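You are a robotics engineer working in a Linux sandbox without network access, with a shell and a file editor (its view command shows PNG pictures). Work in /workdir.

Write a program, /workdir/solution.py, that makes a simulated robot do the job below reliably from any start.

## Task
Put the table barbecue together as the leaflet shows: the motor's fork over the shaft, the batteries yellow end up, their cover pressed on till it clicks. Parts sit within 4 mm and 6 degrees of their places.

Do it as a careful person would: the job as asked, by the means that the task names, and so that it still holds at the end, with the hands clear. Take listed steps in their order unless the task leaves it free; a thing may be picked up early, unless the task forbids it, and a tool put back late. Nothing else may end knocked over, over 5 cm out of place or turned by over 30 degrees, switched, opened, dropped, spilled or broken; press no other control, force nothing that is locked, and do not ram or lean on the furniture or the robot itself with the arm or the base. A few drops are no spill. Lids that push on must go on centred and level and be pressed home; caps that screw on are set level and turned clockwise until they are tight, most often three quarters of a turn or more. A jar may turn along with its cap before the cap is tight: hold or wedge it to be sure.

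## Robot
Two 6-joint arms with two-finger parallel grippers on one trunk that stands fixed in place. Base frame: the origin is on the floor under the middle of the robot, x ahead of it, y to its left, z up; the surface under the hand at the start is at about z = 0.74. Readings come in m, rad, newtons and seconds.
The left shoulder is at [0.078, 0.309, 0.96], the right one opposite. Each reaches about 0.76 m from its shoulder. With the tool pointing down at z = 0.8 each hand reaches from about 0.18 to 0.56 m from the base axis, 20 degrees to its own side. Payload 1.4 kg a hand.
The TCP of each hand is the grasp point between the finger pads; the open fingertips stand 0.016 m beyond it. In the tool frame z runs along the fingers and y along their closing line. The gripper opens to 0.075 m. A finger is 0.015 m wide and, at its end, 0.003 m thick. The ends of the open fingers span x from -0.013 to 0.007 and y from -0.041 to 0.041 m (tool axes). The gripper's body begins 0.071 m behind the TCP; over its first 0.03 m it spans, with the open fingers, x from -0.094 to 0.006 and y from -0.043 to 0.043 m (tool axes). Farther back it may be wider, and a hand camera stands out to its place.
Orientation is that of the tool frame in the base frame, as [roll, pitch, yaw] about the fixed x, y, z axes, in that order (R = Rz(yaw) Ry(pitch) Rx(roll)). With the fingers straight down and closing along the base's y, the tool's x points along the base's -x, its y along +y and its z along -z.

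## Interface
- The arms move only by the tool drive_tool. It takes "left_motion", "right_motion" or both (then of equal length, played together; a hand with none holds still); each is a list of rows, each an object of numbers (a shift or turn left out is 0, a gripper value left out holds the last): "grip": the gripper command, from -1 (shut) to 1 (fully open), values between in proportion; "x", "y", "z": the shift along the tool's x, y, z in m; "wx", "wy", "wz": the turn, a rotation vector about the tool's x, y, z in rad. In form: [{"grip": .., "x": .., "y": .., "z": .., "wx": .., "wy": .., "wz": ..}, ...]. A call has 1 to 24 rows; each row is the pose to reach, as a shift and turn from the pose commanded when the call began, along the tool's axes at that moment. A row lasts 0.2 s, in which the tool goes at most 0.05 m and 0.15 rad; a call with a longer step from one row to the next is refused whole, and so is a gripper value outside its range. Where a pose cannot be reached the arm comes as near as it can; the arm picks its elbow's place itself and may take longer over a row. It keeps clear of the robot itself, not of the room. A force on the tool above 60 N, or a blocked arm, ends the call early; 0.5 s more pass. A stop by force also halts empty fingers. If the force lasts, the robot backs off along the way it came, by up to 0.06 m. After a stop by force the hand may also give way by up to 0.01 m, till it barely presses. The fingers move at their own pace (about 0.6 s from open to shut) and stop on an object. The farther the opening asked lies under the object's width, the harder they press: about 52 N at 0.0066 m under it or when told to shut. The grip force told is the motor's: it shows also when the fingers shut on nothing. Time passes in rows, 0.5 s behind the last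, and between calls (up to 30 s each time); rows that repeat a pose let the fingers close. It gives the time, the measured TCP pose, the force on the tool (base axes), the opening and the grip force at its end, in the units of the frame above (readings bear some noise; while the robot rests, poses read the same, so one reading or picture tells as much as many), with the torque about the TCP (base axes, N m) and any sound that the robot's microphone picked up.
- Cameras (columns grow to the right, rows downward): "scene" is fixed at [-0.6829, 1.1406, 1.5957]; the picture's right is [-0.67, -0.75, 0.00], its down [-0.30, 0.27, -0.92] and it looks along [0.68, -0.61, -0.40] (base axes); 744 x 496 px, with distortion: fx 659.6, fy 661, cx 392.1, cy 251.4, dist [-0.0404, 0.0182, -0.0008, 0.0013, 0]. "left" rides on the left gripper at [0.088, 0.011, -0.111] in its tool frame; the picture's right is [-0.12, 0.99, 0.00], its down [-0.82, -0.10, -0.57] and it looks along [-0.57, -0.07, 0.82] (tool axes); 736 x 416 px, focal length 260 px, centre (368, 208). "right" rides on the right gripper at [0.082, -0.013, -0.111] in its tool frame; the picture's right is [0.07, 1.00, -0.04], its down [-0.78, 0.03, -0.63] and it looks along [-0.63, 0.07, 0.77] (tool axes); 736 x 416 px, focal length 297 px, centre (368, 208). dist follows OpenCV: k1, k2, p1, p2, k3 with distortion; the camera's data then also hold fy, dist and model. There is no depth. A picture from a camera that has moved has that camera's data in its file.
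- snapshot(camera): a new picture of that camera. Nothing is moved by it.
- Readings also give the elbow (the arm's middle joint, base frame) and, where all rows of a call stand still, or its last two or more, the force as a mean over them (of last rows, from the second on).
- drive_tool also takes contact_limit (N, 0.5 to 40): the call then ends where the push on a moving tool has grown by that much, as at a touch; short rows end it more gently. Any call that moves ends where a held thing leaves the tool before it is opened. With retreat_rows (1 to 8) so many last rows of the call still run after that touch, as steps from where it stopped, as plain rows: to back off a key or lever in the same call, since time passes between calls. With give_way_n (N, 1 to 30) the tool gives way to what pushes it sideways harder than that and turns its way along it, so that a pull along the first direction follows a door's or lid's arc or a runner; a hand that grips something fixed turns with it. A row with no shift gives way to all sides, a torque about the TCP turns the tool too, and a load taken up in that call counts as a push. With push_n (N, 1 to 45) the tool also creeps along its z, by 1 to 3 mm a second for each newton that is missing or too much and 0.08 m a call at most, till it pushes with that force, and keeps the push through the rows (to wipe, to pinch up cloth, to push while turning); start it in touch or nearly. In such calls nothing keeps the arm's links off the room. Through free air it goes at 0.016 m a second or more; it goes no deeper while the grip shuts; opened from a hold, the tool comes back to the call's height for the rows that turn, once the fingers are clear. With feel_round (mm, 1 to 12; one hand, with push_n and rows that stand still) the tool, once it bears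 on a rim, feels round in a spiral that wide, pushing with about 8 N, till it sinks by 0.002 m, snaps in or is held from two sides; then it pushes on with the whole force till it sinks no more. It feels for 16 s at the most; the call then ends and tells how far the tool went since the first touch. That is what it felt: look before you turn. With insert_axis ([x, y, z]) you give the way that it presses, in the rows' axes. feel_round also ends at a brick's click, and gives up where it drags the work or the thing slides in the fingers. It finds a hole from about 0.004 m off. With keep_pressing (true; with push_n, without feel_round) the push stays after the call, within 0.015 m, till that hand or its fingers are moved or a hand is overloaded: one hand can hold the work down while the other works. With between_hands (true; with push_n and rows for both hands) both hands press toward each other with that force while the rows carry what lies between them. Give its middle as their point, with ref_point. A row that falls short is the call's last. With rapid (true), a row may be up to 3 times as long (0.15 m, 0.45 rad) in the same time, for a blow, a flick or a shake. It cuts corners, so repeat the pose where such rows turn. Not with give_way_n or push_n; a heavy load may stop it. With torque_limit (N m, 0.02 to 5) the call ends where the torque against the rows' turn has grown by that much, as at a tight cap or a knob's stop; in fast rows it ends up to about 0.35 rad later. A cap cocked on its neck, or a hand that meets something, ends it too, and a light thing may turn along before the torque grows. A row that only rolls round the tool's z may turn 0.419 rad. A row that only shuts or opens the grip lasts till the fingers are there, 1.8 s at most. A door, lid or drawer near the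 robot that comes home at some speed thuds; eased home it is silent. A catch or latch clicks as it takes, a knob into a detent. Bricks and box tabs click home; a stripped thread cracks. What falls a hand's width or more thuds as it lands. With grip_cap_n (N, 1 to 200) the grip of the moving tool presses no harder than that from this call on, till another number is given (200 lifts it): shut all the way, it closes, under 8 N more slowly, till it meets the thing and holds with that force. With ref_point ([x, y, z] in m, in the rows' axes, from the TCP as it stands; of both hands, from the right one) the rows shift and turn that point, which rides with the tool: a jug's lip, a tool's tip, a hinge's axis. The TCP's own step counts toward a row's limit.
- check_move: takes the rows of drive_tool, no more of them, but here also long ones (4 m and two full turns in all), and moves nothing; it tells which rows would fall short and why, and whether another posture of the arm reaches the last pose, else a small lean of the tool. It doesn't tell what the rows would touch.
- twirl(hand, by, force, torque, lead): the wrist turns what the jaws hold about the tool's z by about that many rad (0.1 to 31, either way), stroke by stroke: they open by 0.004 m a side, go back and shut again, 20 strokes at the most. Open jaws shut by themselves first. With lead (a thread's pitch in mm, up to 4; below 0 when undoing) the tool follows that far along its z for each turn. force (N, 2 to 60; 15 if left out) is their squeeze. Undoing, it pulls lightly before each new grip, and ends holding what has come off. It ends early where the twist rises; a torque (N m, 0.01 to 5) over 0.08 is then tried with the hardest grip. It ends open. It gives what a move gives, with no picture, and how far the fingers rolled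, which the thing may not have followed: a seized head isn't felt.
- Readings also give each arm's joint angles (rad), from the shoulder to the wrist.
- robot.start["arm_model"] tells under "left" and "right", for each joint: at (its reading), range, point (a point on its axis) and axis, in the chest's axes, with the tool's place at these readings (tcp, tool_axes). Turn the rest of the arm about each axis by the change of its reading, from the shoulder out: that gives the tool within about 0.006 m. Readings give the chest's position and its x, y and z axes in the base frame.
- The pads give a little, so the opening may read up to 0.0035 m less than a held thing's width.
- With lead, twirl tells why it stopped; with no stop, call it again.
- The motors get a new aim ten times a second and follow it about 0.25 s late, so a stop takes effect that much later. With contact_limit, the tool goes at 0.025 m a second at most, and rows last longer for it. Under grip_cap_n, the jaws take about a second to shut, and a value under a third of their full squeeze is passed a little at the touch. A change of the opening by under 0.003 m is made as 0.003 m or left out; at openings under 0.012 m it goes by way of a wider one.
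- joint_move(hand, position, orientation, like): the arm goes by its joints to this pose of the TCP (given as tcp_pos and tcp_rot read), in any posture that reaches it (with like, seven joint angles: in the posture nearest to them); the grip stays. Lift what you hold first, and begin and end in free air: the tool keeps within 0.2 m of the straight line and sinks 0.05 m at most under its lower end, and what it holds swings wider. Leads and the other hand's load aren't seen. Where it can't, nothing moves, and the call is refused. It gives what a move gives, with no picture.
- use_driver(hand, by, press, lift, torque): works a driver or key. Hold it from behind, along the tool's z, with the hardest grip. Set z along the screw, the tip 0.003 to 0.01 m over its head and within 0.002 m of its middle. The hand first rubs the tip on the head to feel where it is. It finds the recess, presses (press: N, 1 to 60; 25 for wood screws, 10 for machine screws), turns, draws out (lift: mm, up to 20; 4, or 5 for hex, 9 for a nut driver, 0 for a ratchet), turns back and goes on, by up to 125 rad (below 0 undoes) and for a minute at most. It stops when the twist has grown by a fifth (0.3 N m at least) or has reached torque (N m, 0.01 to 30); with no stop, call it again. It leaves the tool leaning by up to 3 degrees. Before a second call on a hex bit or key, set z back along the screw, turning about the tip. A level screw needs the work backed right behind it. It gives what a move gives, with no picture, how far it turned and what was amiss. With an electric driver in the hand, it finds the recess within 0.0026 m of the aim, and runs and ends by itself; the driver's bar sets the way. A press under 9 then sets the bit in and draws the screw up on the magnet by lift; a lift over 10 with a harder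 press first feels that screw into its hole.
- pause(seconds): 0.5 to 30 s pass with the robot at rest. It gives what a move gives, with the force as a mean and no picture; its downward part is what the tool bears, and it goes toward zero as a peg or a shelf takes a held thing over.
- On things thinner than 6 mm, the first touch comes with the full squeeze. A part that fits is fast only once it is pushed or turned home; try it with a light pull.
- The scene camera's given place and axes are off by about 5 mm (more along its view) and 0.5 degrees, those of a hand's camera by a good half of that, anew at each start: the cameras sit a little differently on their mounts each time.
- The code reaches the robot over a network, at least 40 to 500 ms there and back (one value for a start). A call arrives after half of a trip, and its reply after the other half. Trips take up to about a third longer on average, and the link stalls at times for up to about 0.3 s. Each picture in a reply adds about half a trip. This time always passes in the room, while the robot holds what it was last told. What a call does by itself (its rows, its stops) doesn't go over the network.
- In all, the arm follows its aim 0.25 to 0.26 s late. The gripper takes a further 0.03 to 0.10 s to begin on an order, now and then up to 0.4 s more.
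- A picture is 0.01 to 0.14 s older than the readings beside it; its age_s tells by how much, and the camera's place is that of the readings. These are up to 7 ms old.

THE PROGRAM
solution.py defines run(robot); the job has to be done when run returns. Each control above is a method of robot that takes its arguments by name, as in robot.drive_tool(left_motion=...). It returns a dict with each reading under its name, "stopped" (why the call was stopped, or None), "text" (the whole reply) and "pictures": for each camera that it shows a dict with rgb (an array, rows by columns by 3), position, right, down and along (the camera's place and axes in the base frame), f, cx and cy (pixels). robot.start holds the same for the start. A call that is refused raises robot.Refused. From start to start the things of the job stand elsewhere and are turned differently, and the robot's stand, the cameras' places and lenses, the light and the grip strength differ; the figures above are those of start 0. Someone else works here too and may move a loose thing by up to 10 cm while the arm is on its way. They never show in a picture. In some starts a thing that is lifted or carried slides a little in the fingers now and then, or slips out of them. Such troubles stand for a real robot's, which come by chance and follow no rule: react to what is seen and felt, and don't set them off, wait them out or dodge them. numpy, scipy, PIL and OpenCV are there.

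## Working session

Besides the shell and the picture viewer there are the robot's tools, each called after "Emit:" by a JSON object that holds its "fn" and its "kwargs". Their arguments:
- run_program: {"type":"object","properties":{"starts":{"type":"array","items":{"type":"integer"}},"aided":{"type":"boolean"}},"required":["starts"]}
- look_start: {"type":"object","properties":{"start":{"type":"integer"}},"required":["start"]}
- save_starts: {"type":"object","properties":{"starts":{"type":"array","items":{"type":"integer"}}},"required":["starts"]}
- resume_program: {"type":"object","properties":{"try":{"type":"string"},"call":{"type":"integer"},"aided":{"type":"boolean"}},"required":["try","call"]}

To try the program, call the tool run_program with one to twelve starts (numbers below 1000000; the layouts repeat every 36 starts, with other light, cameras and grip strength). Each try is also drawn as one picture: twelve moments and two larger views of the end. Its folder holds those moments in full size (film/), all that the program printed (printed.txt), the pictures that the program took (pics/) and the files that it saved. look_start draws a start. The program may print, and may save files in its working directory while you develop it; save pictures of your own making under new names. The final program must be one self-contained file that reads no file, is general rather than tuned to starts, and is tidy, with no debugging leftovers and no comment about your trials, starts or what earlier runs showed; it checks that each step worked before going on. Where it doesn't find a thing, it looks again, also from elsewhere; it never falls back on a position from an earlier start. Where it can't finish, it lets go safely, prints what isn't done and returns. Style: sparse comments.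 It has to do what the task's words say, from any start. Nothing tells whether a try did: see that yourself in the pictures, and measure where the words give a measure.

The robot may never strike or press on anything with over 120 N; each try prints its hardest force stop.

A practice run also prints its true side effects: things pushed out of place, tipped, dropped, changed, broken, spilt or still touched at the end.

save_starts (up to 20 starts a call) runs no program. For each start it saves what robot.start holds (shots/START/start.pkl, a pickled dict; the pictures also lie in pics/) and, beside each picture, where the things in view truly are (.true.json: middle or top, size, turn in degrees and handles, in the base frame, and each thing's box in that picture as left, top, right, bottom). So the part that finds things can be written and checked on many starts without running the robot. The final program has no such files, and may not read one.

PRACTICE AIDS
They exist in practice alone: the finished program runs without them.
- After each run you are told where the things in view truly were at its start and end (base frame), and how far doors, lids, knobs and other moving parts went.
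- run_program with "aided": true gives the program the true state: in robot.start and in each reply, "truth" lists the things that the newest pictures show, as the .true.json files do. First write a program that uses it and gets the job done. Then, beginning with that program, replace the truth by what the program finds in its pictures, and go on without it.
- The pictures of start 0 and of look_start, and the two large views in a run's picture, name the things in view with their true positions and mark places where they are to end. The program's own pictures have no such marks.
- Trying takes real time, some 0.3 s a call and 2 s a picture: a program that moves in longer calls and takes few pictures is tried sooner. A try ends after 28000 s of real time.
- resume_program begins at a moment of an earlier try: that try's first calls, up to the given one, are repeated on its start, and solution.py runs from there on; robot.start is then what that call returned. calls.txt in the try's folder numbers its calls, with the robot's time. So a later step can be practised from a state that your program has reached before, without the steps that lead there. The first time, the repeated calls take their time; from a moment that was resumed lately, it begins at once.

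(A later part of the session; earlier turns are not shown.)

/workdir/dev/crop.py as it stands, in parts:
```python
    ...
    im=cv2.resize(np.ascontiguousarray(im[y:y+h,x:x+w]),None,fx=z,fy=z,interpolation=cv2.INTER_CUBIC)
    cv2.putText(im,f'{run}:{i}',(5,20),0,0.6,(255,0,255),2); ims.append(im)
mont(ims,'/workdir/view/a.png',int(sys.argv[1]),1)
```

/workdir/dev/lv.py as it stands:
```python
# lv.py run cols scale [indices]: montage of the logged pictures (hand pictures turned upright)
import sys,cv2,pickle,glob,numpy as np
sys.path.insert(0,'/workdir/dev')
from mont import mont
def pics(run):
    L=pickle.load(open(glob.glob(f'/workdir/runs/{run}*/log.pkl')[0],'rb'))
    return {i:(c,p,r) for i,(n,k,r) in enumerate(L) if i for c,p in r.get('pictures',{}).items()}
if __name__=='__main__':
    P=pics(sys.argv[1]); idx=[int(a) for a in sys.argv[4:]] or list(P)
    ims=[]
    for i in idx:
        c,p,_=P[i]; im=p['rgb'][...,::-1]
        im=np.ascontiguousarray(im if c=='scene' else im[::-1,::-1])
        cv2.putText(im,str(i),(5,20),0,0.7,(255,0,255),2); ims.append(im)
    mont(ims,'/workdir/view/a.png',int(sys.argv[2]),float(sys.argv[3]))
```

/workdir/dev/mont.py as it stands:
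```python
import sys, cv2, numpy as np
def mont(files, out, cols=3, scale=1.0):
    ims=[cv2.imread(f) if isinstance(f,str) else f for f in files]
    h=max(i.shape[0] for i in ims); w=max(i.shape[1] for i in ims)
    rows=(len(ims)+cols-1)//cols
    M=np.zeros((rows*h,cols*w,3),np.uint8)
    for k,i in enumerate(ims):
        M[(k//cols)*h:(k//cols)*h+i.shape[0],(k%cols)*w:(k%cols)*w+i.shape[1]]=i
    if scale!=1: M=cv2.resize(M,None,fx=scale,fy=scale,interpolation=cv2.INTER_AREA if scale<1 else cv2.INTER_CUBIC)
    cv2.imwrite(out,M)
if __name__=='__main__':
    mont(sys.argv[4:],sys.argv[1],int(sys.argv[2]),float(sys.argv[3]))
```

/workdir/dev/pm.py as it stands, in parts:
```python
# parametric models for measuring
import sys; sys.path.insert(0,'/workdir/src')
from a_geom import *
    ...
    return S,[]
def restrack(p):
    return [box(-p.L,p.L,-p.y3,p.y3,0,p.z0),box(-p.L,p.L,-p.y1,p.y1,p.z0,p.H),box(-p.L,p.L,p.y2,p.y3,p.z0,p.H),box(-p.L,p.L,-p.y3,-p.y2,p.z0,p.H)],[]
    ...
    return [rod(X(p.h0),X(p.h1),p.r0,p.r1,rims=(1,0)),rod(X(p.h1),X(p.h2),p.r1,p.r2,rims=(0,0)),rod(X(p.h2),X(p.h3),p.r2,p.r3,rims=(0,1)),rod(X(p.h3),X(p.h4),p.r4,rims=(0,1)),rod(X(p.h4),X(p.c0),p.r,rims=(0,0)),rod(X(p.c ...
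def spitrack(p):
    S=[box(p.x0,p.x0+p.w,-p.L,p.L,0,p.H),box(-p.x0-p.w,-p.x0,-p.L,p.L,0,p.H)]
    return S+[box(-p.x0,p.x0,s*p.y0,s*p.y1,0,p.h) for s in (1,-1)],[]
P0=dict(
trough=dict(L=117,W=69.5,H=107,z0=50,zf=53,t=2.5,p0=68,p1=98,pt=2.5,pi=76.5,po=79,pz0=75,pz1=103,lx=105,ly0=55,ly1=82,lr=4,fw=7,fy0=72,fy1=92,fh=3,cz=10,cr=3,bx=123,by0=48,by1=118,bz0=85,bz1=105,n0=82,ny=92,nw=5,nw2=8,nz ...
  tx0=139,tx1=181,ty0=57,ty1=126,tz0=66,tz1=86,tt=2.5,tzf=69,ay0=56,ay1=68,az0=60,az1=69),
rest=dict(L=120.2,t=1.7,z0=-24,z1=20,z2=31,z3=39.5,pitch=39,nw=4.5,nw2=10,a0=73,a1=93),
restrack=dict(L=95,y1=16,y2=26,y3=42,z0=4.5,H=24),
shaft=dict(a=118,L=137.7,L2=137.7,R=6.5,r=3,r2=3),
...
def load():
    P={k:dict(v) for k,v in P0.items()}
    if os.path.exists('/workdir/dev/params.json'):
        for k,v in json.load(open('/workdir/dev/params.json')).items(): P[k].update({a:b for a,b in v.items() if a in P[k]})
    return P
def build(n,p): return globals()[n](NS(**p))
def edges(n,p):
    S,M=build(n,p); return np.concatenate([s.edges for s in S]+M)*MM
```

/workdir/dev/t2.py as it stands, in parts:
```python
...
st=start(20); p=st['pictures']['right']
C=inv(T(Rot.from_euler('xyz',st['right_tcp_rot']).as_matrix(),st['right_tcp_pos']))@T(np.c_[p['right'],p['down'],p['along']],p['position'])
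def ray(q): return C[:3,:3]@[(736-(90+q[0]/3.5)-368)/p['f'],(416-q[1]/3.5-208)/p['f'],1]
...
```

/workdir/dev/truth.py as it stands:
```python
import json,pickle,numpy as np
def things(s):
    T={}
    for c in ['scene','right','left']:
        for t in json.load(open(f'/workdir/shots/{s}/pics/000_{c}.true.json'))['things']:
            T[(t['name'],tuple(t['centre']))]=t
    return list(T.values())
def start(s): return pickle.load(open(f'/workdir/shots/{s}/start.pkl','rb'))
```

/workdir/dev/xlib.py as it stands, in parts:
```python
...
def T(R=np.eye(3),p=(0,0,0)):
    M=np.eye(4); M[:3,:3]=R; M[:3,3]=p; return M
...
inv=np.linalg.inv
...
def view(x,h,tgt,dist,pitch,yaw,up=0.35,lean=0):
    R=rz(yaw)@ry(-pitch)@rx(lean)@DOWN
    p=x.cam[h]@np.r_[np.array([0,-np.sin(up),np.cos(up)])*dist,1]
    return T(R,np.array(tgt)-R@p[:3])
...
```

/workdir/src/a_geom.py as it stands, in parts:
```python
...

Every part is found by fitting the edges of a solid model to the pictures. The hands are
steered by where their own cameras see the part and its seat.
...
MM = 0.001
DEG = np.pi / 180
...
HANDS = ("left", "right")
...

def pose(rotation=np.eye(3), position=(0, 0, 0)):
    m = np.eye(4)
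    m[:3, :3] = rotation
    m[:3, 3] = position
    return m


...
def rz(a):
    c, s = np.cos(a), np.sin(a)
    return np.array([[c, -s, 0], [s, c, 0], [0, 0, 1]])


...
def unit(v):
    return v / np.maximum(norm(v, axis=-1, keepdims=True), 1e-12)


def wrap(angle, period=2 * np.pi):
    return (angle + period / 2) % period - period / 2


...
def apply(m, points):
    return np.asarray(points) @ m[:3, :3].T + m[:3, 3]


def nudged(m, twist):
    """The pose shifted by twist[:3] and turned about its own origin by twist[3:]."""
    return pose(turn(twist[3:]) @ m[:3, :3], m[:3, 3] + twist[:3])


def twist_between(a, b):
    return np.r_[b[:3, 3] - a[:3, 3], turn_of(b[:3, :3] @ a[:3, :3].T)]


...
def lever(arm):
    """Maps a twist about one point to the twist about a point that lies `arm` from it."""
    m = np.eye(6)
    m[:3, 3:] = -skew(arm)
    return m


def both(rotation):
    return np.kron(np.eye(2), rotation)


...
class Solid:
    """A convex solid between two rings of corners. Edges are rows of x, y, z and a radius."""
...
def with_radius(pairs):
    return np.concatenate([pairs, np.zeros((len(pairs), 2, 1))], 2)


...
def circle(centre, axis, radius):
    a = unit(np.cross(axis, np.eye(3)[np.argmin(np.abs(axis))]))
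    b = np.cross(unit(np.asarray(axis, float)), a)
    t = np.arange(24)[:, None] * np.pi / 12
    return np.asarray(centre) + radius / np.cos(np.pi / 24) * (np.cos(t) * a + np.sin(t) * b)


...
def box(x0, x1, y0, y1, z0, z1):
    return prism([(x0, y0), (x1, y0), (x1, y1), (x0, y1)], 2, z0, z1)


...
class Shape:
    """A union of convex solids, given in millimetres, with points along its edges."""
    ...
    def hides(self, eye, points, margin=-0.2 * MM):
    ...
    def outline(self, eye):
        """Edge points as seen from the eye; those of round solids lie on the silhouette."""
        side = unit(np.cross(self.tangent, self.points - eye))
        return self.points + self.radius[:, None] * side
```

```bash
cd /workdir/src; cat > c_view.py <<'E'
from a_geom import *  # build: drop


# ---------------------------------------------------------------- pictures

BINS = 12


class View:
    """One picture with its edge points, and for each direction the nearest one to each pixel."""

    def __init__(self, picture, camera):
        rgb = np.ascontiguousarray(picture["rgb"])
        self.f = float(picture["f"])
        self.centre = np.array([picture["cx"], picture["cy"]]) - 0.5
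        if picture.get("dist") is not None:
            ideal = np.array([[self.f, 0, self.centre[0]], [0, self.f, self.centre[1]], [0, 0, 1]])
            lens = ideal.copy()
            lens[1, 1] = picture.get("fy", self.f)
            maps = cv2.initUndistortRectifyMap(lens, np.asarray(picture["dist"], float), None,
                                               ideal, rgb.shape[1::-1], cv2.CV_32FC1)
            rgb = cv2.remap(rgb, *maps, cv2.INTER_CUBIC, borderMode=cv2.BORDER_REPLICATE)
        self.rgb, self.camera = rgb, camera
        self.height, self.width = rgb.shape[:2]
        self.clear = np.zeros(rgb.shape[:2], np.uint8)
        self.clear[3:-3, 3:-3] = 1
        lab = cv2.cvtColor(rgb.astype(np.float32) / 255, cv2.COLOR_RGB2Lab)
        self.lab = cv2.GaussianBlur(lab, (0, 0), 0.6)
        self.nearest = None

    def find_edges(self):
        gx = cv2.Sobel(self.lab, cv2.CV_32F, 1, 0, scale=1 / 8)
        gy = cv2.Sobel(self.lab, cv2.CV_32F, 0, 1, scale=1 / 8)
        tensor = np.dstack([(gx * gx).sum(2), (gx * gy).sum(2), (gy * gy).sum(2)])
        xx, xy, yy = tensor.transpose(2, 0, 1)
        size = np.sqrt((xx + yy + np.hypot(xx - yy, 2 * xy)) / 2)
        xx, xy, yy = cv2.GaussianBlur(tensor, (0, 0), 1.0).transpose(2, 0, 1)
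        floor = max(0.9, 1.7 * np.median(size))
        row, col = np.nonzero((size > floor) & (self.clear > 0))
        xx, xy, yy, here = xx[row, col], xy[row, col], yy[row, col], size[row, col]
        angle = np.arctan2(2 * xy, xx - yy) / 2
        across = np.c_[np.cos(angle), np.sin(angle)]
        pixel = np.c_[col, row]
        ahead, behind = between(size, pixel + across), between(size, pixel - across)
        straight = np.hypot(xx - yy, 2 * xy) / (xx + yy)
        peak = (here > ahead) & (here >= behind) & (straight > 0.45)
        offset = (ahead - behind)[peak] / (2 * (2 * here - ahead - behind)[peak])
        self.edge = np.r_[[[-1e4, -1e4]], pixel[peak] + offset[:, None] * across[peak]]
        self.strength = np.r_[0, here[peak] ** 2 / (here[peak] ** 2 + (1.4 * floor) ** 2)]
        row, col, angle = row[peak], col[peak], angle[peak]
        self.nearest = np.zeros((BINS, self.height, self.width), np.int32)
        for k in range(BINS):
            index = np.nonzero(np.abs(wrap(angle - k * np.pi / BINS, np.pi)) < 19 * DEG)[0]
            if len(index):
                empty = np.ones((self.height, self.width), np.uint8)
                empty[row[index], col[index]] = 0
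                labels = cv2.distanceTransformWithLabels(empty, cv2.DIST_L2, 3,
                                                         labelType=cv2.DIST_LABEL_PIXEL)[1]
                self.nearest[k] = np.r_[0, index + 1][labels]

    @property
    def eye(self):
        return self.camera[:3, 3]

    def project(self, points):
        p = (points - self.eye) @ self.camera[:3, :3]
        return self.f * p[..., :2] / np.maximum(p[..., 2:], 1e-3) + self.centre, p[..., 2]

    def ray(self, pixels):
        p = (np.asarray(pixels, float) - self.centre) / self.f
        return np.insert(p, 2, 1, -1) @ self.camera[:3, :3].T

    def on_level(self, pixels, z):
        ray = self.ray(pixels)
        return self.eye + ray * (z - self.eye[2]) / np.minimum(ray[..., 2:], -1e-3)

    def index(self, pixels):
        whole = np.clip(np.rint(pixels), 0, [self.width - 1, self.height - 1]).astype(int)
        return whole[..., 1], whole[..., 0]

    def shows(self, points):
        pixels, depth = self.project(points)
        return (self.clear[self.index(pixels)] > 0) & (depth > 0.02)

    def blank(self, corners, margin=0):
        """Leaves out the part of the picture that a convex body covers."""
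        pixels, depth = self.project(corners)
        if (depth > 0.01).sum() > 2:
            hull = cv2.convexHull(np.rint(pixels[depth > 0.01]).astype(np.int32))
            cv2.fillConvexPoly(self.clear, hull, 0)
            if margin:
                cv2.polylines(self.clear, [hull], True, 0, 2 * margin)


def between(image, pixels):
    low = np.floor(pixels).astype(int)
    (x, y), (u, v) = low.T, (pixels - low).T
    return ((image[y, x] * (1 - u) + image[y, x + 1] * u) * (1 - v)
            + (image[y + 1, x] * (1 - u) + image[y + 1, x + 1] * u) * v)


def visible_edges(view, shape, at, scale, others=(), most=500):
    """Indices and places of the shape's edge points that nothing hides."""
    eye = apply(inv(at), view.eye) / scale
    points = shape.outline(eye)
    index = np.nonzero(view.shows(apply(at, points * scale)))[0]
    index = index[~shape.hides(eye, points[index])]
    for other, other_at in others:
        into = inv(other_at)
        start, ends = apply(into, view.eye) / scale, apply(into @ at, points[index] * scale) / scale
        near = norm(np.cross(unit(ends - start), other.middle - start), axis=1) < other.extent
        if near.any():
            near[near] = other.hides(start, ends[near], 0.4 * MM)
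            index = index[~near]
    thinning = max(1.0, len(index) / most)
    index = index[np.arange(0, len(index) - 0.5, thinning).astype(int)]
    return index, points[index] * scale, shape.length[index] * scale * thinning


def match(view, poses, points, tangents, lengths, width):
    """For many poses at once: the edge points' misses in pixels, slopes, weights and lengths."""
    if view.nearest is None:
        view.find_edges()
    seen = inv(view.camera) @ poses
    axes = seen[:, :3, :3].transpose(0, 2, 1)
    arm, tangent = points @ axes, tangents @ axes
    p = arm + seen[:, None, :3, 3]
    depth = np.maximum(p[..., 2:], 0.01)
    flat = p[..., :2] / depth
    along = tangent[..., :2] - flat * tangent[..., 2:]
    stretch = np.hypot(along[..., 0], along[..., 1]) + 1e-9
    nx, ny = -along[..., 1] / stretch, along[..., 0] / stretch
    pixels = view.f * flat + view.centre
    direction = np.rint(np.arctan2(ny, nx) * BINS / np.pi).astype(int) % BINS
    found = view.nearest[(direction, *view.index(pixels))]
    gap = view.edge[found] - pixels
    miss = gap[..., 0] * nx + gap[..., 1] * ny
    aside = gap[..., 0] * ny - gap[..., 1] * nx
    weight = view.strength[found] * np.exp(-0.5 * ((miss / width) ** 2 + (aside / (width + 1)) ** 2))
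    zoom = view.f / depth[..., 0]
    push = np.stack([nx, ny, -nx * flat[..., 0] - ny * flat[..., 1]], -1) * zoom[..., None]
    slope = np.concatenate([push, np.cross(arm, push)], -1) @ both(view.camera[:3, :3]).T
    return miss, slope, weight, lengths * stretch * zoom


class Fit:
    """A fitted pose, how well the picture fixes it, and the share of its edges that were found."""

    def __init__(self, at, information=np.zeros((6, 6)), pull=np.zeros(6), score=0.0, length=0.0):
        self.at, self.information, self.pull = at, information, pull
        self.score, self.length = score, length


PER_PIXEL = 0.15
SCATTER = np.random.default_rng(0).normal(size=(600, 6)).clip(-2.2, 2.2)
SCATTER[0] = 0


def fit_shape(view, shape, guess, spread, scale, others=(), tries=60):
    """Fits the shape's edges from many starts around a guess whose covariance is `spread`."""
    prior = inv(spread + np.eye(6) * 1e-10)
    twists = SCATTER[:tries] @ np.linalg.cholesky(spread + np.eye(6) * 1e-10).T
    stages = [(130, (5, 4, 3, 2, 1.5)), (300, (1.5, 1.2, 1)), (700, (1, 0.8, 0.7, 0.7))]
    at = guess
    for (most, widths), keep in zip(stages, (max(4, tries // 8), 1, 1)):
        index, points, lengths = visible_edges(view, shape, at, scale, others, most)
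        if len(index) < 8:
            return Fit(guess)
        for width in widths:
            poses = np.tile(guess, (len(twists), 1, 1))
            poses[:, :3, :3] = Rotation.from_rotvec(twists[:, 3:]).as_matrix() @ guess[:3, :3]
            poses[:, :3, 3] += twists[:, :3]
            miss, slope, weight, length = match(view, poses, points, shape.tangent[index],
                                                lengths, width)
            weighted = (slope * (weight * length * PER_PIXEL / max(1, width) ** 2)[..., None])
            information = weighted.transpose(0, 2, 1) @ slope
            pull = (weighted * miss[..., None]).sum(1)
            score = (weight * length).sum(1) / length.sum(1)
            merit = (score * np.clip(np.median(length.sum(1)) / 12, 12, 60)
                     - 0.25 * ((twists @ prior) * twists).sum(1))
            twists = twists + np.linalg.solve(information + prior,
                                              (pull - twists @ prior)[..., None])[..., 0]
        order = np.argsort(-merit)[:keep]
        best = order[0]
        twists, at = twists[order], poses[best]
    return Fit(at, information[best], pull[best], score[best], length[best].sum())
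E
cd ../dev; cat >> pm.py <<'E'
def gripper(p,w=75.0):
    S=[]
    for s in (1,-1):
        y=s*w/2
        near=lambda z:p.x1+p.kn*(p.zt-z)/100; far=lambda z:p.x0-p.kf*(p.zt-z)/100
        ring=lambda z,t:[(near(z),y+s*p.dy,z),(near(z),y+s*t,z),(far(z),y+s*t,z),(far(z),y+s*p.dy,z)]
        R=[ring(p.zt,p.t0),ring(p.z1,p.t1),ring(p.z2,p.t2),ring(-66,p.t2)]
        for a,b in zip(R[:-1],R[1:]):
            a,b=np.array(a),np.array(b)
            e=[(a[1],b[1]),(a[3],b[3])] if b[0,2]>-60 else []
            if a[0,2]>0: e+=[(a[0],a[3]),(a[0],a[1])]
            S.append(Solid(a,b,with_radius(np.array(e).reshape(-1,2,3))))
    S.append(Solid(*np.split(box(-94,8,-56,56,-100,-63).corners,2),np.zeros((0,2,4))))
    return S,[]
P0['gripper']=dict(zt=17.5,x1=0,x0=-11.6,kn=9.8,kf=69,t0=2.5,z1=-12,t1=5.7,z2=-53,t2=18,dy=0)
E
cat > vz.py <<'E'
import sys; sys.path.insert(0,'/workdir/src'); sys.path.insert(0,'/workdir/dev')
from c_view import *
from mont import mont
np.set_printoptions(precision=3,suppress=True,linewidth=170)
def campose(p):
    u,_,v=np.linalg.svd(np.c_[p['right'],p['down'],p['along']]); return pose(u@v,p['position'])
def tcp(r,h): return pose(Rotation.from_euler('xyz',r[h+'_tcp_rot']).as_matrix(),r[h+'_tcp_pos'])
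def draw(view,items,scale,z=2,flip=True,label='',occl=True,crop=None):
    im=cv2.resize(view.rgb[...,::-1],None,fx=z,fy=z,interpolation=cv2.INTER_CUBIC)
    allp=[]
    for k,(sh,at) in enumerate(items):
        idx,pts,ln=visible_edges(view,sh,at,scale,[o for j,o in enumerate(items) if j!=k] if occl else [],3000)
        if not len(idx): continue
        _,_,w,_=match(view,at[None],pts,sh.tangent[idx],ln,0.8)
        px=view.project(apply(at,pts))[0]; allp.append(px)
        for p,ww in zip(px,w[0]):
            cv2.circle(im,tuple((((p+0.5)*z-0.5)*16).astype(int)),14 if z>1.2 else 4,(0,255,0) if ww>0.3 else (255,0,255),-1,cv2.LINE_AA,4)
    if crop is not None and allp:
        c=(allp[0].min(0)+allp[0].max(0))/2*z; w,h=crop
        x=int(np.clip(c[0]-w/2,0,max(0,im.shape[1]-w))); y=int(np.clip(c[1]-h/2,0,max(0,im.shape[0]-h))); im=im[y:y+h,x:x+w]
    im=np.ascontiguousarray(im[::-1,::-1] if flip else im)
    cv2.putText(im,label,(5,18),0,0.55,(255,255,0),2)
    return im
E
cat > fitg.py <<'E'
from vz import *
import pm, time
from truth import start
P=pm.load()['gripper']
V=[]
for s in range(0,36):
    st=start(s)
    for h in HANDS:
        v=View(st['pictures'][h],inv(tcp(st,h))@campose(st['pictures'][h])); v.find_edges(); v.nearest=v.nearest.astype(np.uint16); v.lab=None; V.append(v)
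spread=np.diag([0.003]*3+[0.006]*3)**2
free=[k for k in P if k!='dy']
for it in range(5):
    sh=Shape(*pm.build('gripper',P),step=1.5); e0=pm.edges('gripper',P)
    dE=np.array([(pm.edges('gripper',{**P,k:P[k]+0.01})-e0)/0.01 for k in free])
    H=np.eye(len(free))*0.1; g=np.zeros(len(free)); out=[]; ims=[]
    for v in V:
        L=lever(-v.eye); S=L@spread@L.T
        F=fit_shape(v,sh,np.eye(4),S,1.0,tries=60)
        idx,pts,ln=visible_edges(v,sh,F.at,1.0)
        miss,sl,w,l=[a[0] for a in match(v,F.at[None],pts,sh.tangent[idx],ln,1.5 if it<2 else 0.8)]
        e,t=sh.source[0][idx],sh.source[1][idx]
        d=dE[:,e,0,:3]*(1-t)[:,None]+dE[:,e,1,:3]*t[:,None]
        J=np.c_[sl,np.einsum('knj,nj->nk',d@F.at[:3,:3].T,sl[:,:3])]; W=w*l*0.15
        A=J.T@(J*W[:,None]); b=J.T@(W*miss); tw=twist_between(np.eye(4),F.at)
        A[:6,:6]+=inv(S); b[:6]-=inv(S)@tw
        K=A[6:,:6]@inv(A[:6,:6])
        if F.score>0.4: H+=A[6:,6:]-K@A[:6,6:]; g+=b[6:]-K@b[:6]
        out.append(np.r_[inv(L)@tw*[1000,1000,1000,57.3,57.3,57.3],F.score])
        if it==4 and len(ims)<4: ims.append(draw(v,[(sh,F.at)],1.0,2,crop=(900,400)))
    out=np.array(out); print(out.mean(0),out.std(0),np.sort(out[:,6])[:5])
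    for k,d in zip(free,np.linalg.solve(H,g)): P[k]=round(float(P[k]+d),2)
    print(P)
mont(ims,'../view/a.png',2)
E
time python3 fitg.py
```

```text
[ 5.791 -0.512 -1.635  0.013  0.028  0.019  0.728] [2.706 1.759 2.997 0.326 0.169 0.11  0.053] [0.617 0.619 0.629 0.639 0.639]
{'zt': 15.17, 'x1': 6.09, 'x0': -6.85, 'kn': 7.01, 'kf': 68.08, 't0': 2.57, 'z1': -14.07, 't1': 6.23, 'z2': -52.6, 't2': 19.32, 'dy': 0}
[ 0.111 -0.51  -0.164  0.011  0.014  0.024  0.754] [2.731 1.788 2.989 0.226 0.151 0.139 0.057] [0.627 0.646 0.656 0.659 0.663]
{'zt': 14.97, 'x1': 6.3, 'x0': -7.05, 'kn': 6.98, 'kf': 67.18, 't0': 2.58, 'z1': -14.46, 't1': 6.24, 'z2': -52.63, 't2': 19.23, 'dy': 0}
[-0.001 -0.511 -0.01   0.012 -0.004  0.023  0.756] [2.732 1.787 2.984 0.231 0.149 0.14  0.057] [0.63  0.65  0.657 0.66  0.667]
{'zt': 14.91, 'x1': 6.32, 'x0': -7.2, 'kn': 6.77, 'kf': 66.84, 't0': 2.57, 'z1': -14.47, 't1': 6.28, 'z2': -52.59, 't2': 19.34, 'dy': 0}
[ 0.006 -0.51   0.004  0.013 -0.004  0.023  0.756] [2.735 1.79  2.981 0.223 0.147 0.141 0.057] [0.631 0.651 0.659 0.659 0.666]
{'zt': 14.89, 'x1': 6.33, 'x0': -7.26, 'kn': 6.74, 'kf': 66.71, 't0': 2.57, 'z1': -14.47, 't1': 6.28, 'z2': -52.58, 't2': 19.36, 'dy': 0}
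[-0.003 -0.51  -0.007  0.012  0.     0.024  0.756] [2.735 1.791 2.98  0.222 0.147 0.14  0.057] [0.631 0.649 0.659 0.659 0.666]
{'zt': 14.88, 'x1': 6.33, 'x0': -7.28, 'kn': 6.73, 'kf': 66.66, 't0': 2.57, 'z1': -14.48, 't1': 6.28, 'z2': -52.58, 't2': 19.36, 'dy': 0}
real	0m11.180s
user	0m10.607s
sys	0m0.695s
```

View /workdir/view/a.png

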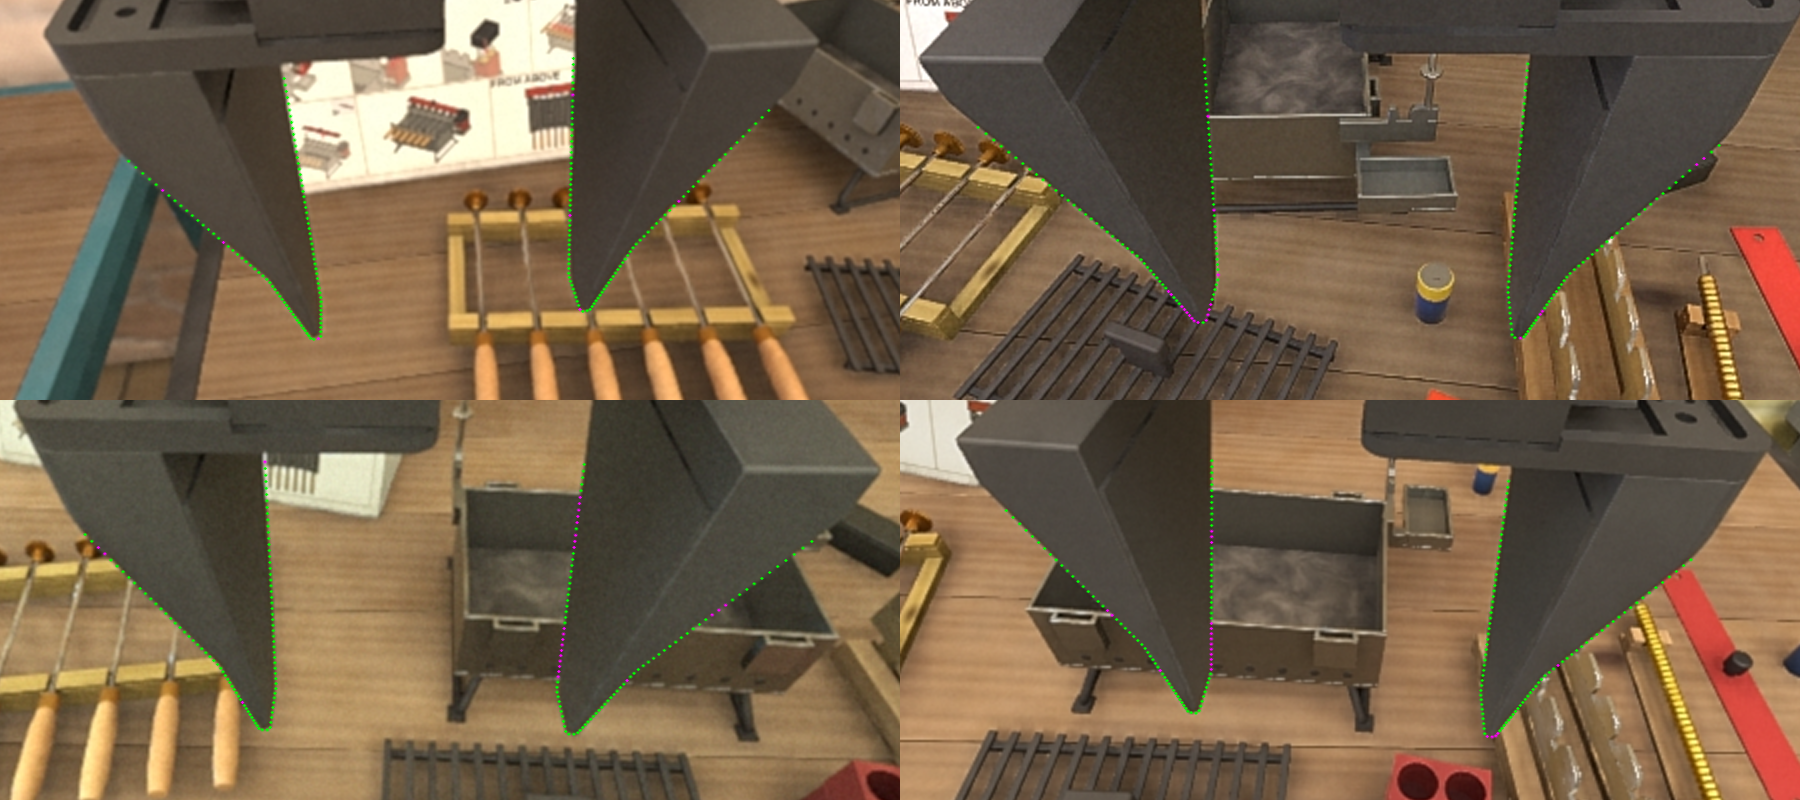

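```bash
cd /workdir/dev; python3 - <<'E'
import json
json.dump({'gripper':{'zt': 14.88, 'x1': 6.33, 'x0': -7.28, 'kn': 6.73, 'kf': 66.66, 't0': 2.57, 'z1': -14.48, 't1': 6.28, 'z2': -52.58, 't2': 19.36, 'dy': 0}},open('params.json','w'))
E
cat > ba.py <<'E'
from vz import *
import pm, pickle, json, os
from truth import start, things
from lv import pics
from types import SimpleNamespace as NS
P=pm.load(); SC=0.967; Z=0.7446
G=Shape(*pm.build('gripper',P['gripper']))
V={}
for run in ['006','007']:
    for i,(c,p,r) in pics(run).items():
        st=start(20); he=inv(tcp(st,c))@campose(st['pictures'][c])
        v=View(p,he)
        for hl in G.hulls: v.blank(hl,16)
        v.camera=campose(p); v.read=v.camera.copy(); v.find_edges(); v.nearest=v.nearest.astype(np.uint16); v.lab=None; V[f'{run}:{i}']=v
def init():
    O=[]; TT=things(20)
    def add(n,t,off,free,dyaw=0,tilt=np.eye(3),z=None):
        R=rz((t['yaw']+dyaw)*DEG)@tilt; c=np.array(t['centre'])-R@np.array(off)*MM*SC
        if z is not None: c[2]=z
        O.append(NS(n=n,at=pose(R,c),at0=pose(R,c),free=free))
    by=lambda s:[t for t in TT if s in t['name']]
    pl=[0,1,5]
    add('trough',by('trough')[0],(25,17,0),pl,z=Z); add('grate',by('grate')[0],(0,0,0),pl,z=Z)
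    add('motor',by('motor')[0],(-5.5,0,0),pl,z=Z); add('cover',by('cover')[0],(0,0,0),pl,z=Z); add('guard',by('guard')[0],(0,0,0),pl,z=Z)
    for t in by('blue'): add('battery',t,(0,0,0),[0,1],z=Z)
    for t in by('rest'): add('rest',t,(0,0,8),[0,1,2,3,5])
    mean=lambda L:dict(centre=np.mean([t['centre'] for t in L],0),yaw=L[0]['yaw'])
    add('restrack',mean(by('rest')),(0,0,0),pl,z=Z)
    add('shaft',by('shaft')[0],(0,0,0),[0,1,2,5]); add('cradle',by('shaft')[0],(0,0,0),pl,z=Z)
    for t in by('cogged'): add('spit',t,(0,0,0),[0,1,2,5],dyaw=90)
    add('spitrack',mean(by('cogged')),(-33,0,0),pl,dyaw=90,z=Z)
    return O
def shapes(): return {n:Shape(*pm.build(n,P[n])) for n in P}
def near(O,S,o): return [(S[a.n],a.at) for a in O if a is not o and norm(a.at[:3,3]-o.at[:3,3])<0.35]
def locate(v,O,S,spread,tries):
    pts,tg,ln=[],[],[]
    for o in O:
        if norm(o.at[:3,3]-v.eye)>0.55: continue
        i,p,l=visible_edges(v,S[o.n],o.at,SC,near(O,S,o),2000)
        pts.append(apply(o.at,p)-v.eye); tg.append(S[o.n].tangent[i]@o.at[:3,:3].T); ln.append(l)
    pts=np.concatenate(pts)
    fake=NS(outline=lambda e:pts,hides=lambda e,p:np.zeros(len(p),bool),tangent=np.concatenate(tg),length=np.concatenate(ln))
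    g=pose(position=v.eye); F=fit_shape(v,fake,g,spread,1.0,tries=tries)
    v.camera=g@inv(F.at)@v.camera; v.score=F.score
def bundle(O,width,fixed,use):
    S=shapes(); col={}; n=0
    for k in use: col[k]=np.arange(n,n+6); n+=6
    for j,o in enumerate(O): col[j]=np.arange(n,n+len(o.free)); n+=len(o.free)
    dE={}; FR={}
    for m in {o.n for o in O}:
        FR[m]=[k for k in P[m] if k not in fixed.get(m,'').split()]; col[m]=np.arange(n,n+len(FR[m])); n+=len(FR[m])
        e0=pm.edges(m,P[m]); dE[m]=np.array([(pm.edges(m,{**P[m],k:P[m][k]+0.01})-e0)/0.01 for k in FR[m]])
    H=np.zeros((n,n)); g=np.zeros(n)
    for k in use:
        v=V[k]; tot=np.zeros(2)
        for j,o in enumerate(O):
            if norm(o.at[:3,3]-v.eye)>0.5: continue
            sh=S[o.n]; idx,pts,ln=visible_edges(v,sh,o.at,SC,near(O,S,o),3000)
            if len(idx)<8: continue
            miss,sl,w,l=[a[0] for a in match(v,o.at[None],pts,sh.tangent[idx],ln,width)]
            e,t=sh.source[0][idx],sh.source[1][idx]
            d=dE[o.n][:,e,0]*(1-t)[:,None]+dE[o.n][:,e,1]*t[:,None]
            side=unit(np.cross(sh.tangent[idx],sh.points[idx]-apply(inv(o.at),v.eye)/SC))
            d=(d[...,:3]+d[...,3:]*side)*SC
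            J=np.c_[-sl@lever(o.at[:3,3]-v.eye),sl[:,o.free],np.einsum('knj,nj->nk',d@o.at[:3,:3].T,sl[:,:3])]; W=w*l*0.5
            c=np.r_[col[k],col[j],col[o.n]]; H[np.ix_(c,c)]+=J.T@(J*W[:,None]); g[c]+=J.T@(W*miss); tot+=[(w*l).sum(),l.sum()]
        v.score=tot[0]/tot[1]
        H[col[k],col[k]]+=1/np.array([0.003]*3+[0.01]*3)**2
    for j,o in enumerate(O):
        tight=o.n in('battery','cover','guard','grate','shaft','spit')
        sg=np.array([0.0004 if tight else 0.004]*3+[0.05,0.05,0.005])[o.free]
        H[col[j],col[j]]+=1/sg**2; g[col[j]]+=twist_between(o.at,o.at0)[o.free]/sg**2
    for m in FR: H[col[m],col[m]]+=1/0.7**2
    x=np.linalg.solve(H,g)*1.3
    for k in use: V[k].camera=nudged(V[k].camera,x[col[k]])
    for j,o in enumerate(O):
        t=np.zeros(6); t[o.free]=x[col[j]]; o.at=nudged(o.at,t)
    for m in FR:
        for k,d in zip(FR[m],x[col[m]]): P[m][k]=round(float(P[m][k]+d),2)
def save(O): pickle.dump((O,{k:v.camera for k,v in V.items()}),open('ba.pkl','wb')); json.dump(P,open('params.json','w'))
def load():
    O,C=pickle.load(open('ba.pkl','rb'))
    for k in C: V[k].camera=C[k]
    return O
def show(O,keys,cols=3,z=1.0,out=0.9):
    S=shapes(); mont([cv2.resize(draw(V[k],[(S[o.n],o.at) for o in O if norm(o.at[:3,3]-V[k].eye)<0.55],SC,2,label=k),None,fx=out/2,fy=out/2,interpolation=cv2.INTER_AREA) for k in keys],'../view/a.png',cols)
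if __name__=='__main__':
    O=init(); S=shapes()
    for k,v in V.items():
        locate(v,O,S,np.diag([0.008]*3+[0.04]*3)**2,600)
        print(k,(twist_between(v.read,v.camera)*[1000,1000,1000,57.3,57.3,57.3]).round(0),round(v.score,2),end='; ')
    save(O); show(O,['006:3','006:9','006:35','007:2','007:16','007:27','007:39','007:47','007:83'])
E
time python3 ba.py
```

```text
006:3 [ 4.  5. -4. -3.  2. -0.] 0.35; 006:5 [25. -5. -5. -2.  4.  0.] 0.3; 006:7 [ 0.  9. -1. -2.  3. -0.] 0.42; 006:9 [ 1.  1. -6. -0.  3. -0.] 0.32; 006:11 [ 8. 10. -4. -2.  3.  0.] 0.32; 006:14 [10. 10. -6. -0.  3. -0.] 0.25; 006:17 [12.  4.  2. -2.  3.  1.] 0.31; 006:20 [ 2. -5. -9. -2.  2.  0.] 0.36; 006:23 [  2.  -4. -11.  -2.   1.   1.] 0.35; 006:26 [ 4. -6. -1. -3.  0.  1.] 0.32; 006:29 [ 4.  4.  5. -2.  4. -1.] 0.32; 006:32 [ 3. -4. -2. -2.  1.  1.] 0.35; 006:35 [ 10.   3. -10.  -3.   2.   1.] 0.32; 006:37 [ 1.  1.  3. -2.  3.  0.] 0.32; 007:2 [-7.  8. -6. -1. -0. -2.] 0.35; 007:5 [10. -3.  2.  2.  2. -1.] 0.46; 007:9 [ 4.  2.  7.  2. -1. -1.] 0.38; 007:13 [ 3. -1.  6.  2. -2. -2.] 0.37; 007:16 [ 2. -2.  6.  2. -1. -2.] 0.48; 007:19 [ 2. -3. -4.  0. -0. -2.] 0.37; 007:23 [5. 8. 4. 2. 2. 0.] 0.41; 007:27 [ 6.  9. -2. -0.  2.  1.] 0.42; 007:31 [ 1. 12.  1. -0.  3.  0.] 0.35; 007:35 [ 4. -0.  0.  1.  2.  1.] 0.34; 007:39 [ 3. -5.  1.  1.  2.  0.] 0.38; 007:43 [ 4. -2. -2.  1.  3.  1.] 0.34; 007:47 [ 9. 12.  4.  2.  3.  0.] 0.44; 007:51 [ 9. 15. -7.  1.  3. -0.] 0.41; 007:55 [ 6.  1. -1.  1.  3.  1.] 0.26; 007:59 [ 1.  3. -7.  2.  2.  1.] 0.33; 007:63 [ 13.  20. -12.  -0.   3.  -0.] 0.5; 007:67 [12. 11. -4.  4.  1.  1.] 0.71; 007:71 [ 5. 17. -7.  2.  3. -0.] 0.75; 007:75 [-3.  7.  6. -0.  3. -0.] 0.59; 007:79 [-4. -2.  6. -2.  1. -0.] 0.29; 007:83 [ -0. -11.   3.  -3.   2.  -1.] 0.26; 
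real	0m8.172s
user	0m11.423s
sys	0m0.575s
```

View /workdir/view/a.png

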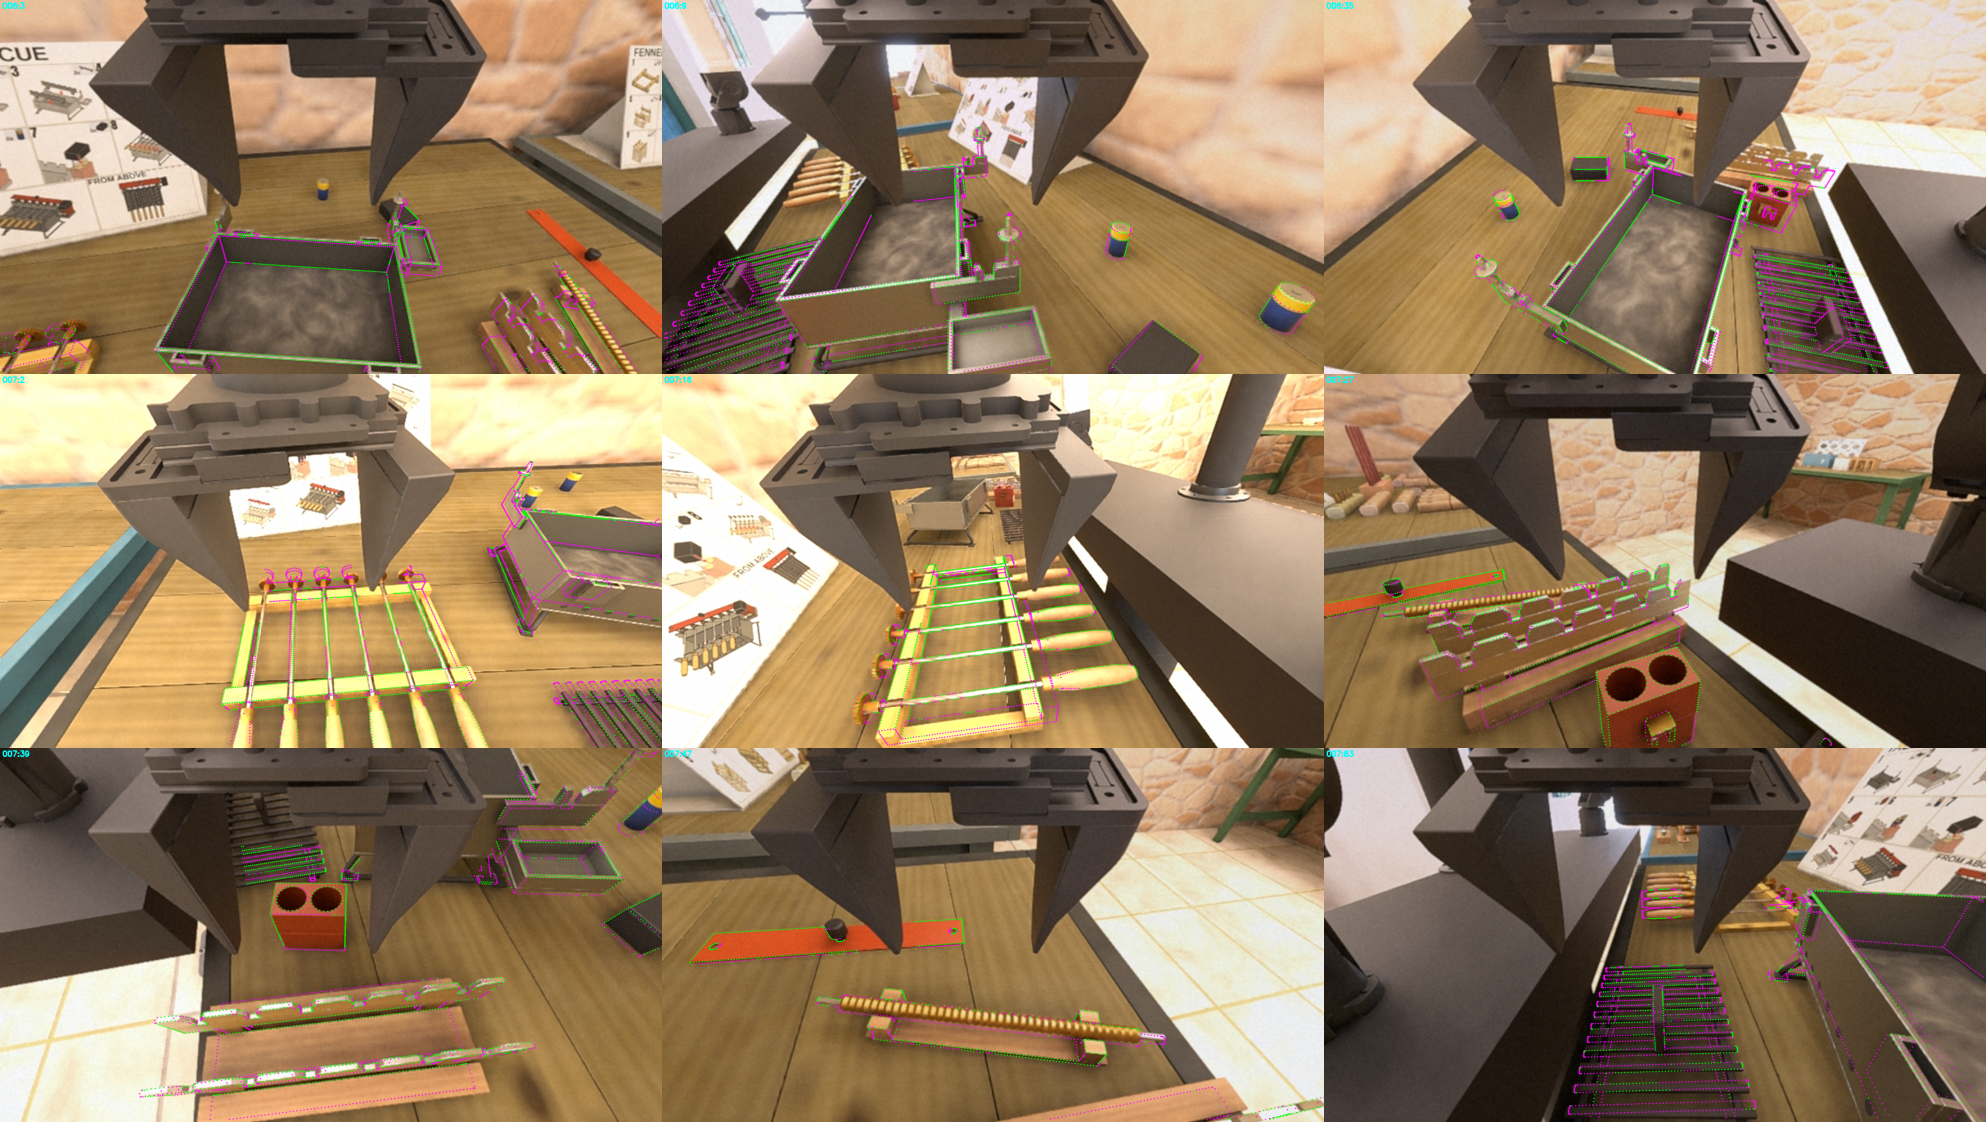

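```bash
cd /workdir/dev; cat > ba2.py <<'E'
from ba import *
FIX=dict(rest='L',shaft='L L2',guard='L W',cover='',grate='L W H',spit='h0 c2')
def ortho(k,at,axis,level,lo,hi,z=3):
    v=V[k]; a=np.arange(lo[0],hi[0],1/z); b=np.arange(hi[1],lo[1],-1/z)
    p=np.insert(np.dstack(np.meshgrid(a,b)),axis,level,2)*MM*SC
    px=v.project(apply(at,p))[0].astype(np.float32)
    im=np.ascontiguousarray(cv2.remap(v.rgb,px[...,0],px[...,1],cv2.INTER_CUBIC)[...,::-1])
    for x in range(-200,201,20):
        u=int((x-lo[0])*z); cv2.line(im,(u,0),(u,8),(255,255,0)); cv2.putText(im,str(x),(u-12,20),0,0.4,(255,255,0))
        w=int((hi[1]-x)*z); cv2.line(im,(0,w),(8,w),(255,255,0)); cv2.putText(im,str(x),(10,w+4),0,0.4,(255,255,0))
        for y in range(-200,201,20): cv2.circle(im,(u,int((hi[1]-y)*z)),1,(255,255,0),-1)
    return im
if __name__=='__main__':
    O=load()
    P['restrack'].update(L=102,y3=48,H=24); P['spitrack'].update(L=146,x0=62,y0=128,y1=143)
    for w in (3,3,2.5,2,2,1.5,1.5,1.2): bundle(O,w,FIX,list(V))
    S=shapes()
    for k,v in V.items(): locate(v,O,S,np.diag([0.005]*3+[0.02]*3)**2,200)
    for w in (2,1.5,1.5,1.2,1,1,0.8,0.8): bundle(O,w,FIX,list(V))
    print({k:round(float(v.score),2) for k,v in V.items()})
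    save(O)
    g=lambda n:[o.at for o in O if o.n==n][0]
    mont([ortho('007:83',g('grate'),2,8,(-150,-85),(150,85)),ortho('007:79',g('grate'),2,8,(-150,-85),(150,85)),ortho('007:39',g('restrack'),2,24,(-150,-85),(150,85)),ortho('007:2',g('spitrack')@pose(rz(np.pi/2)),2,26,(-150,-85),(150,85))],'../view/a.png',2)
    for m in ['grate','restrack','spitrack']: print(m,P[m])
E
time python3 ba2.py
```

```text
Traceback (most recent call last):
  File "/workdir/dev/ba2.py", line 16, in <module>
    for w in (3,3,2.5,2,2,1.5,1.5,1.2): bundle(O,w,FIX,list(V))
                                        ~~~~~~^^^^^^^^^^^^^^^^^
  File "/workdir/dev/ba.py", line 46, in bundle
    S=shapes(); col={}; n=0
  File "/workdir/dev/ba.py", line 33, in shapes
    def shapes(): return {n:Shape(*pm.build(n,P[n])) for n in P}
                            ~~~~~^^^^^^^^^^^^^^^^^^^
  File "/workdir/src/a_geom.py", line 149, in __init__
    faces = [np.unique(ConvexHull(s.corners).equations.round(3), axis=0) for s in solids]
                       ~~~~~~~~~~^^^^^^^^^^^
  File "scipy/spatial/_qhull.pyx", line 2492, in scipy.spatial._qhull.ConvexHull.__init__
  File "scipy/spatial/_qhull.pyx", line 356, in scipy.spatial._qhull._Qhull.__init__
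scipy.spatial._qhull.QhullError: QH6421 qhull internal error (qh_maxsimplex): qh.MAXwidth required for qh_maxsimplex.  Used to estimate determinate

While executing:  | qhull i Qt
Options selected for Qhull 2020.2.r 2020/08/31:
  run-id 156206810  incidence  Qtriangulate  _pre-merge  _zero-centrum
  _max-width  0  Error-roundoff 2.1e-13  _one-merge 1.4e-12
  _near-inside 7.2e-12  Visible-distance 4.1e-13  U-max-coplanar 4.1e-13
  Width-outside 8.2e-13  _wide-facet 2.5e-12  _maxoutside 1.6e-12

A Qhull internal error has occurred.  Please send the input and output to
qhull_bug@qhull.org. If you can duplicate the error with logging ('T4z'), please
include the log file.


real	0m8.865s
user	0m13.847s
sys	0m0.279s
```

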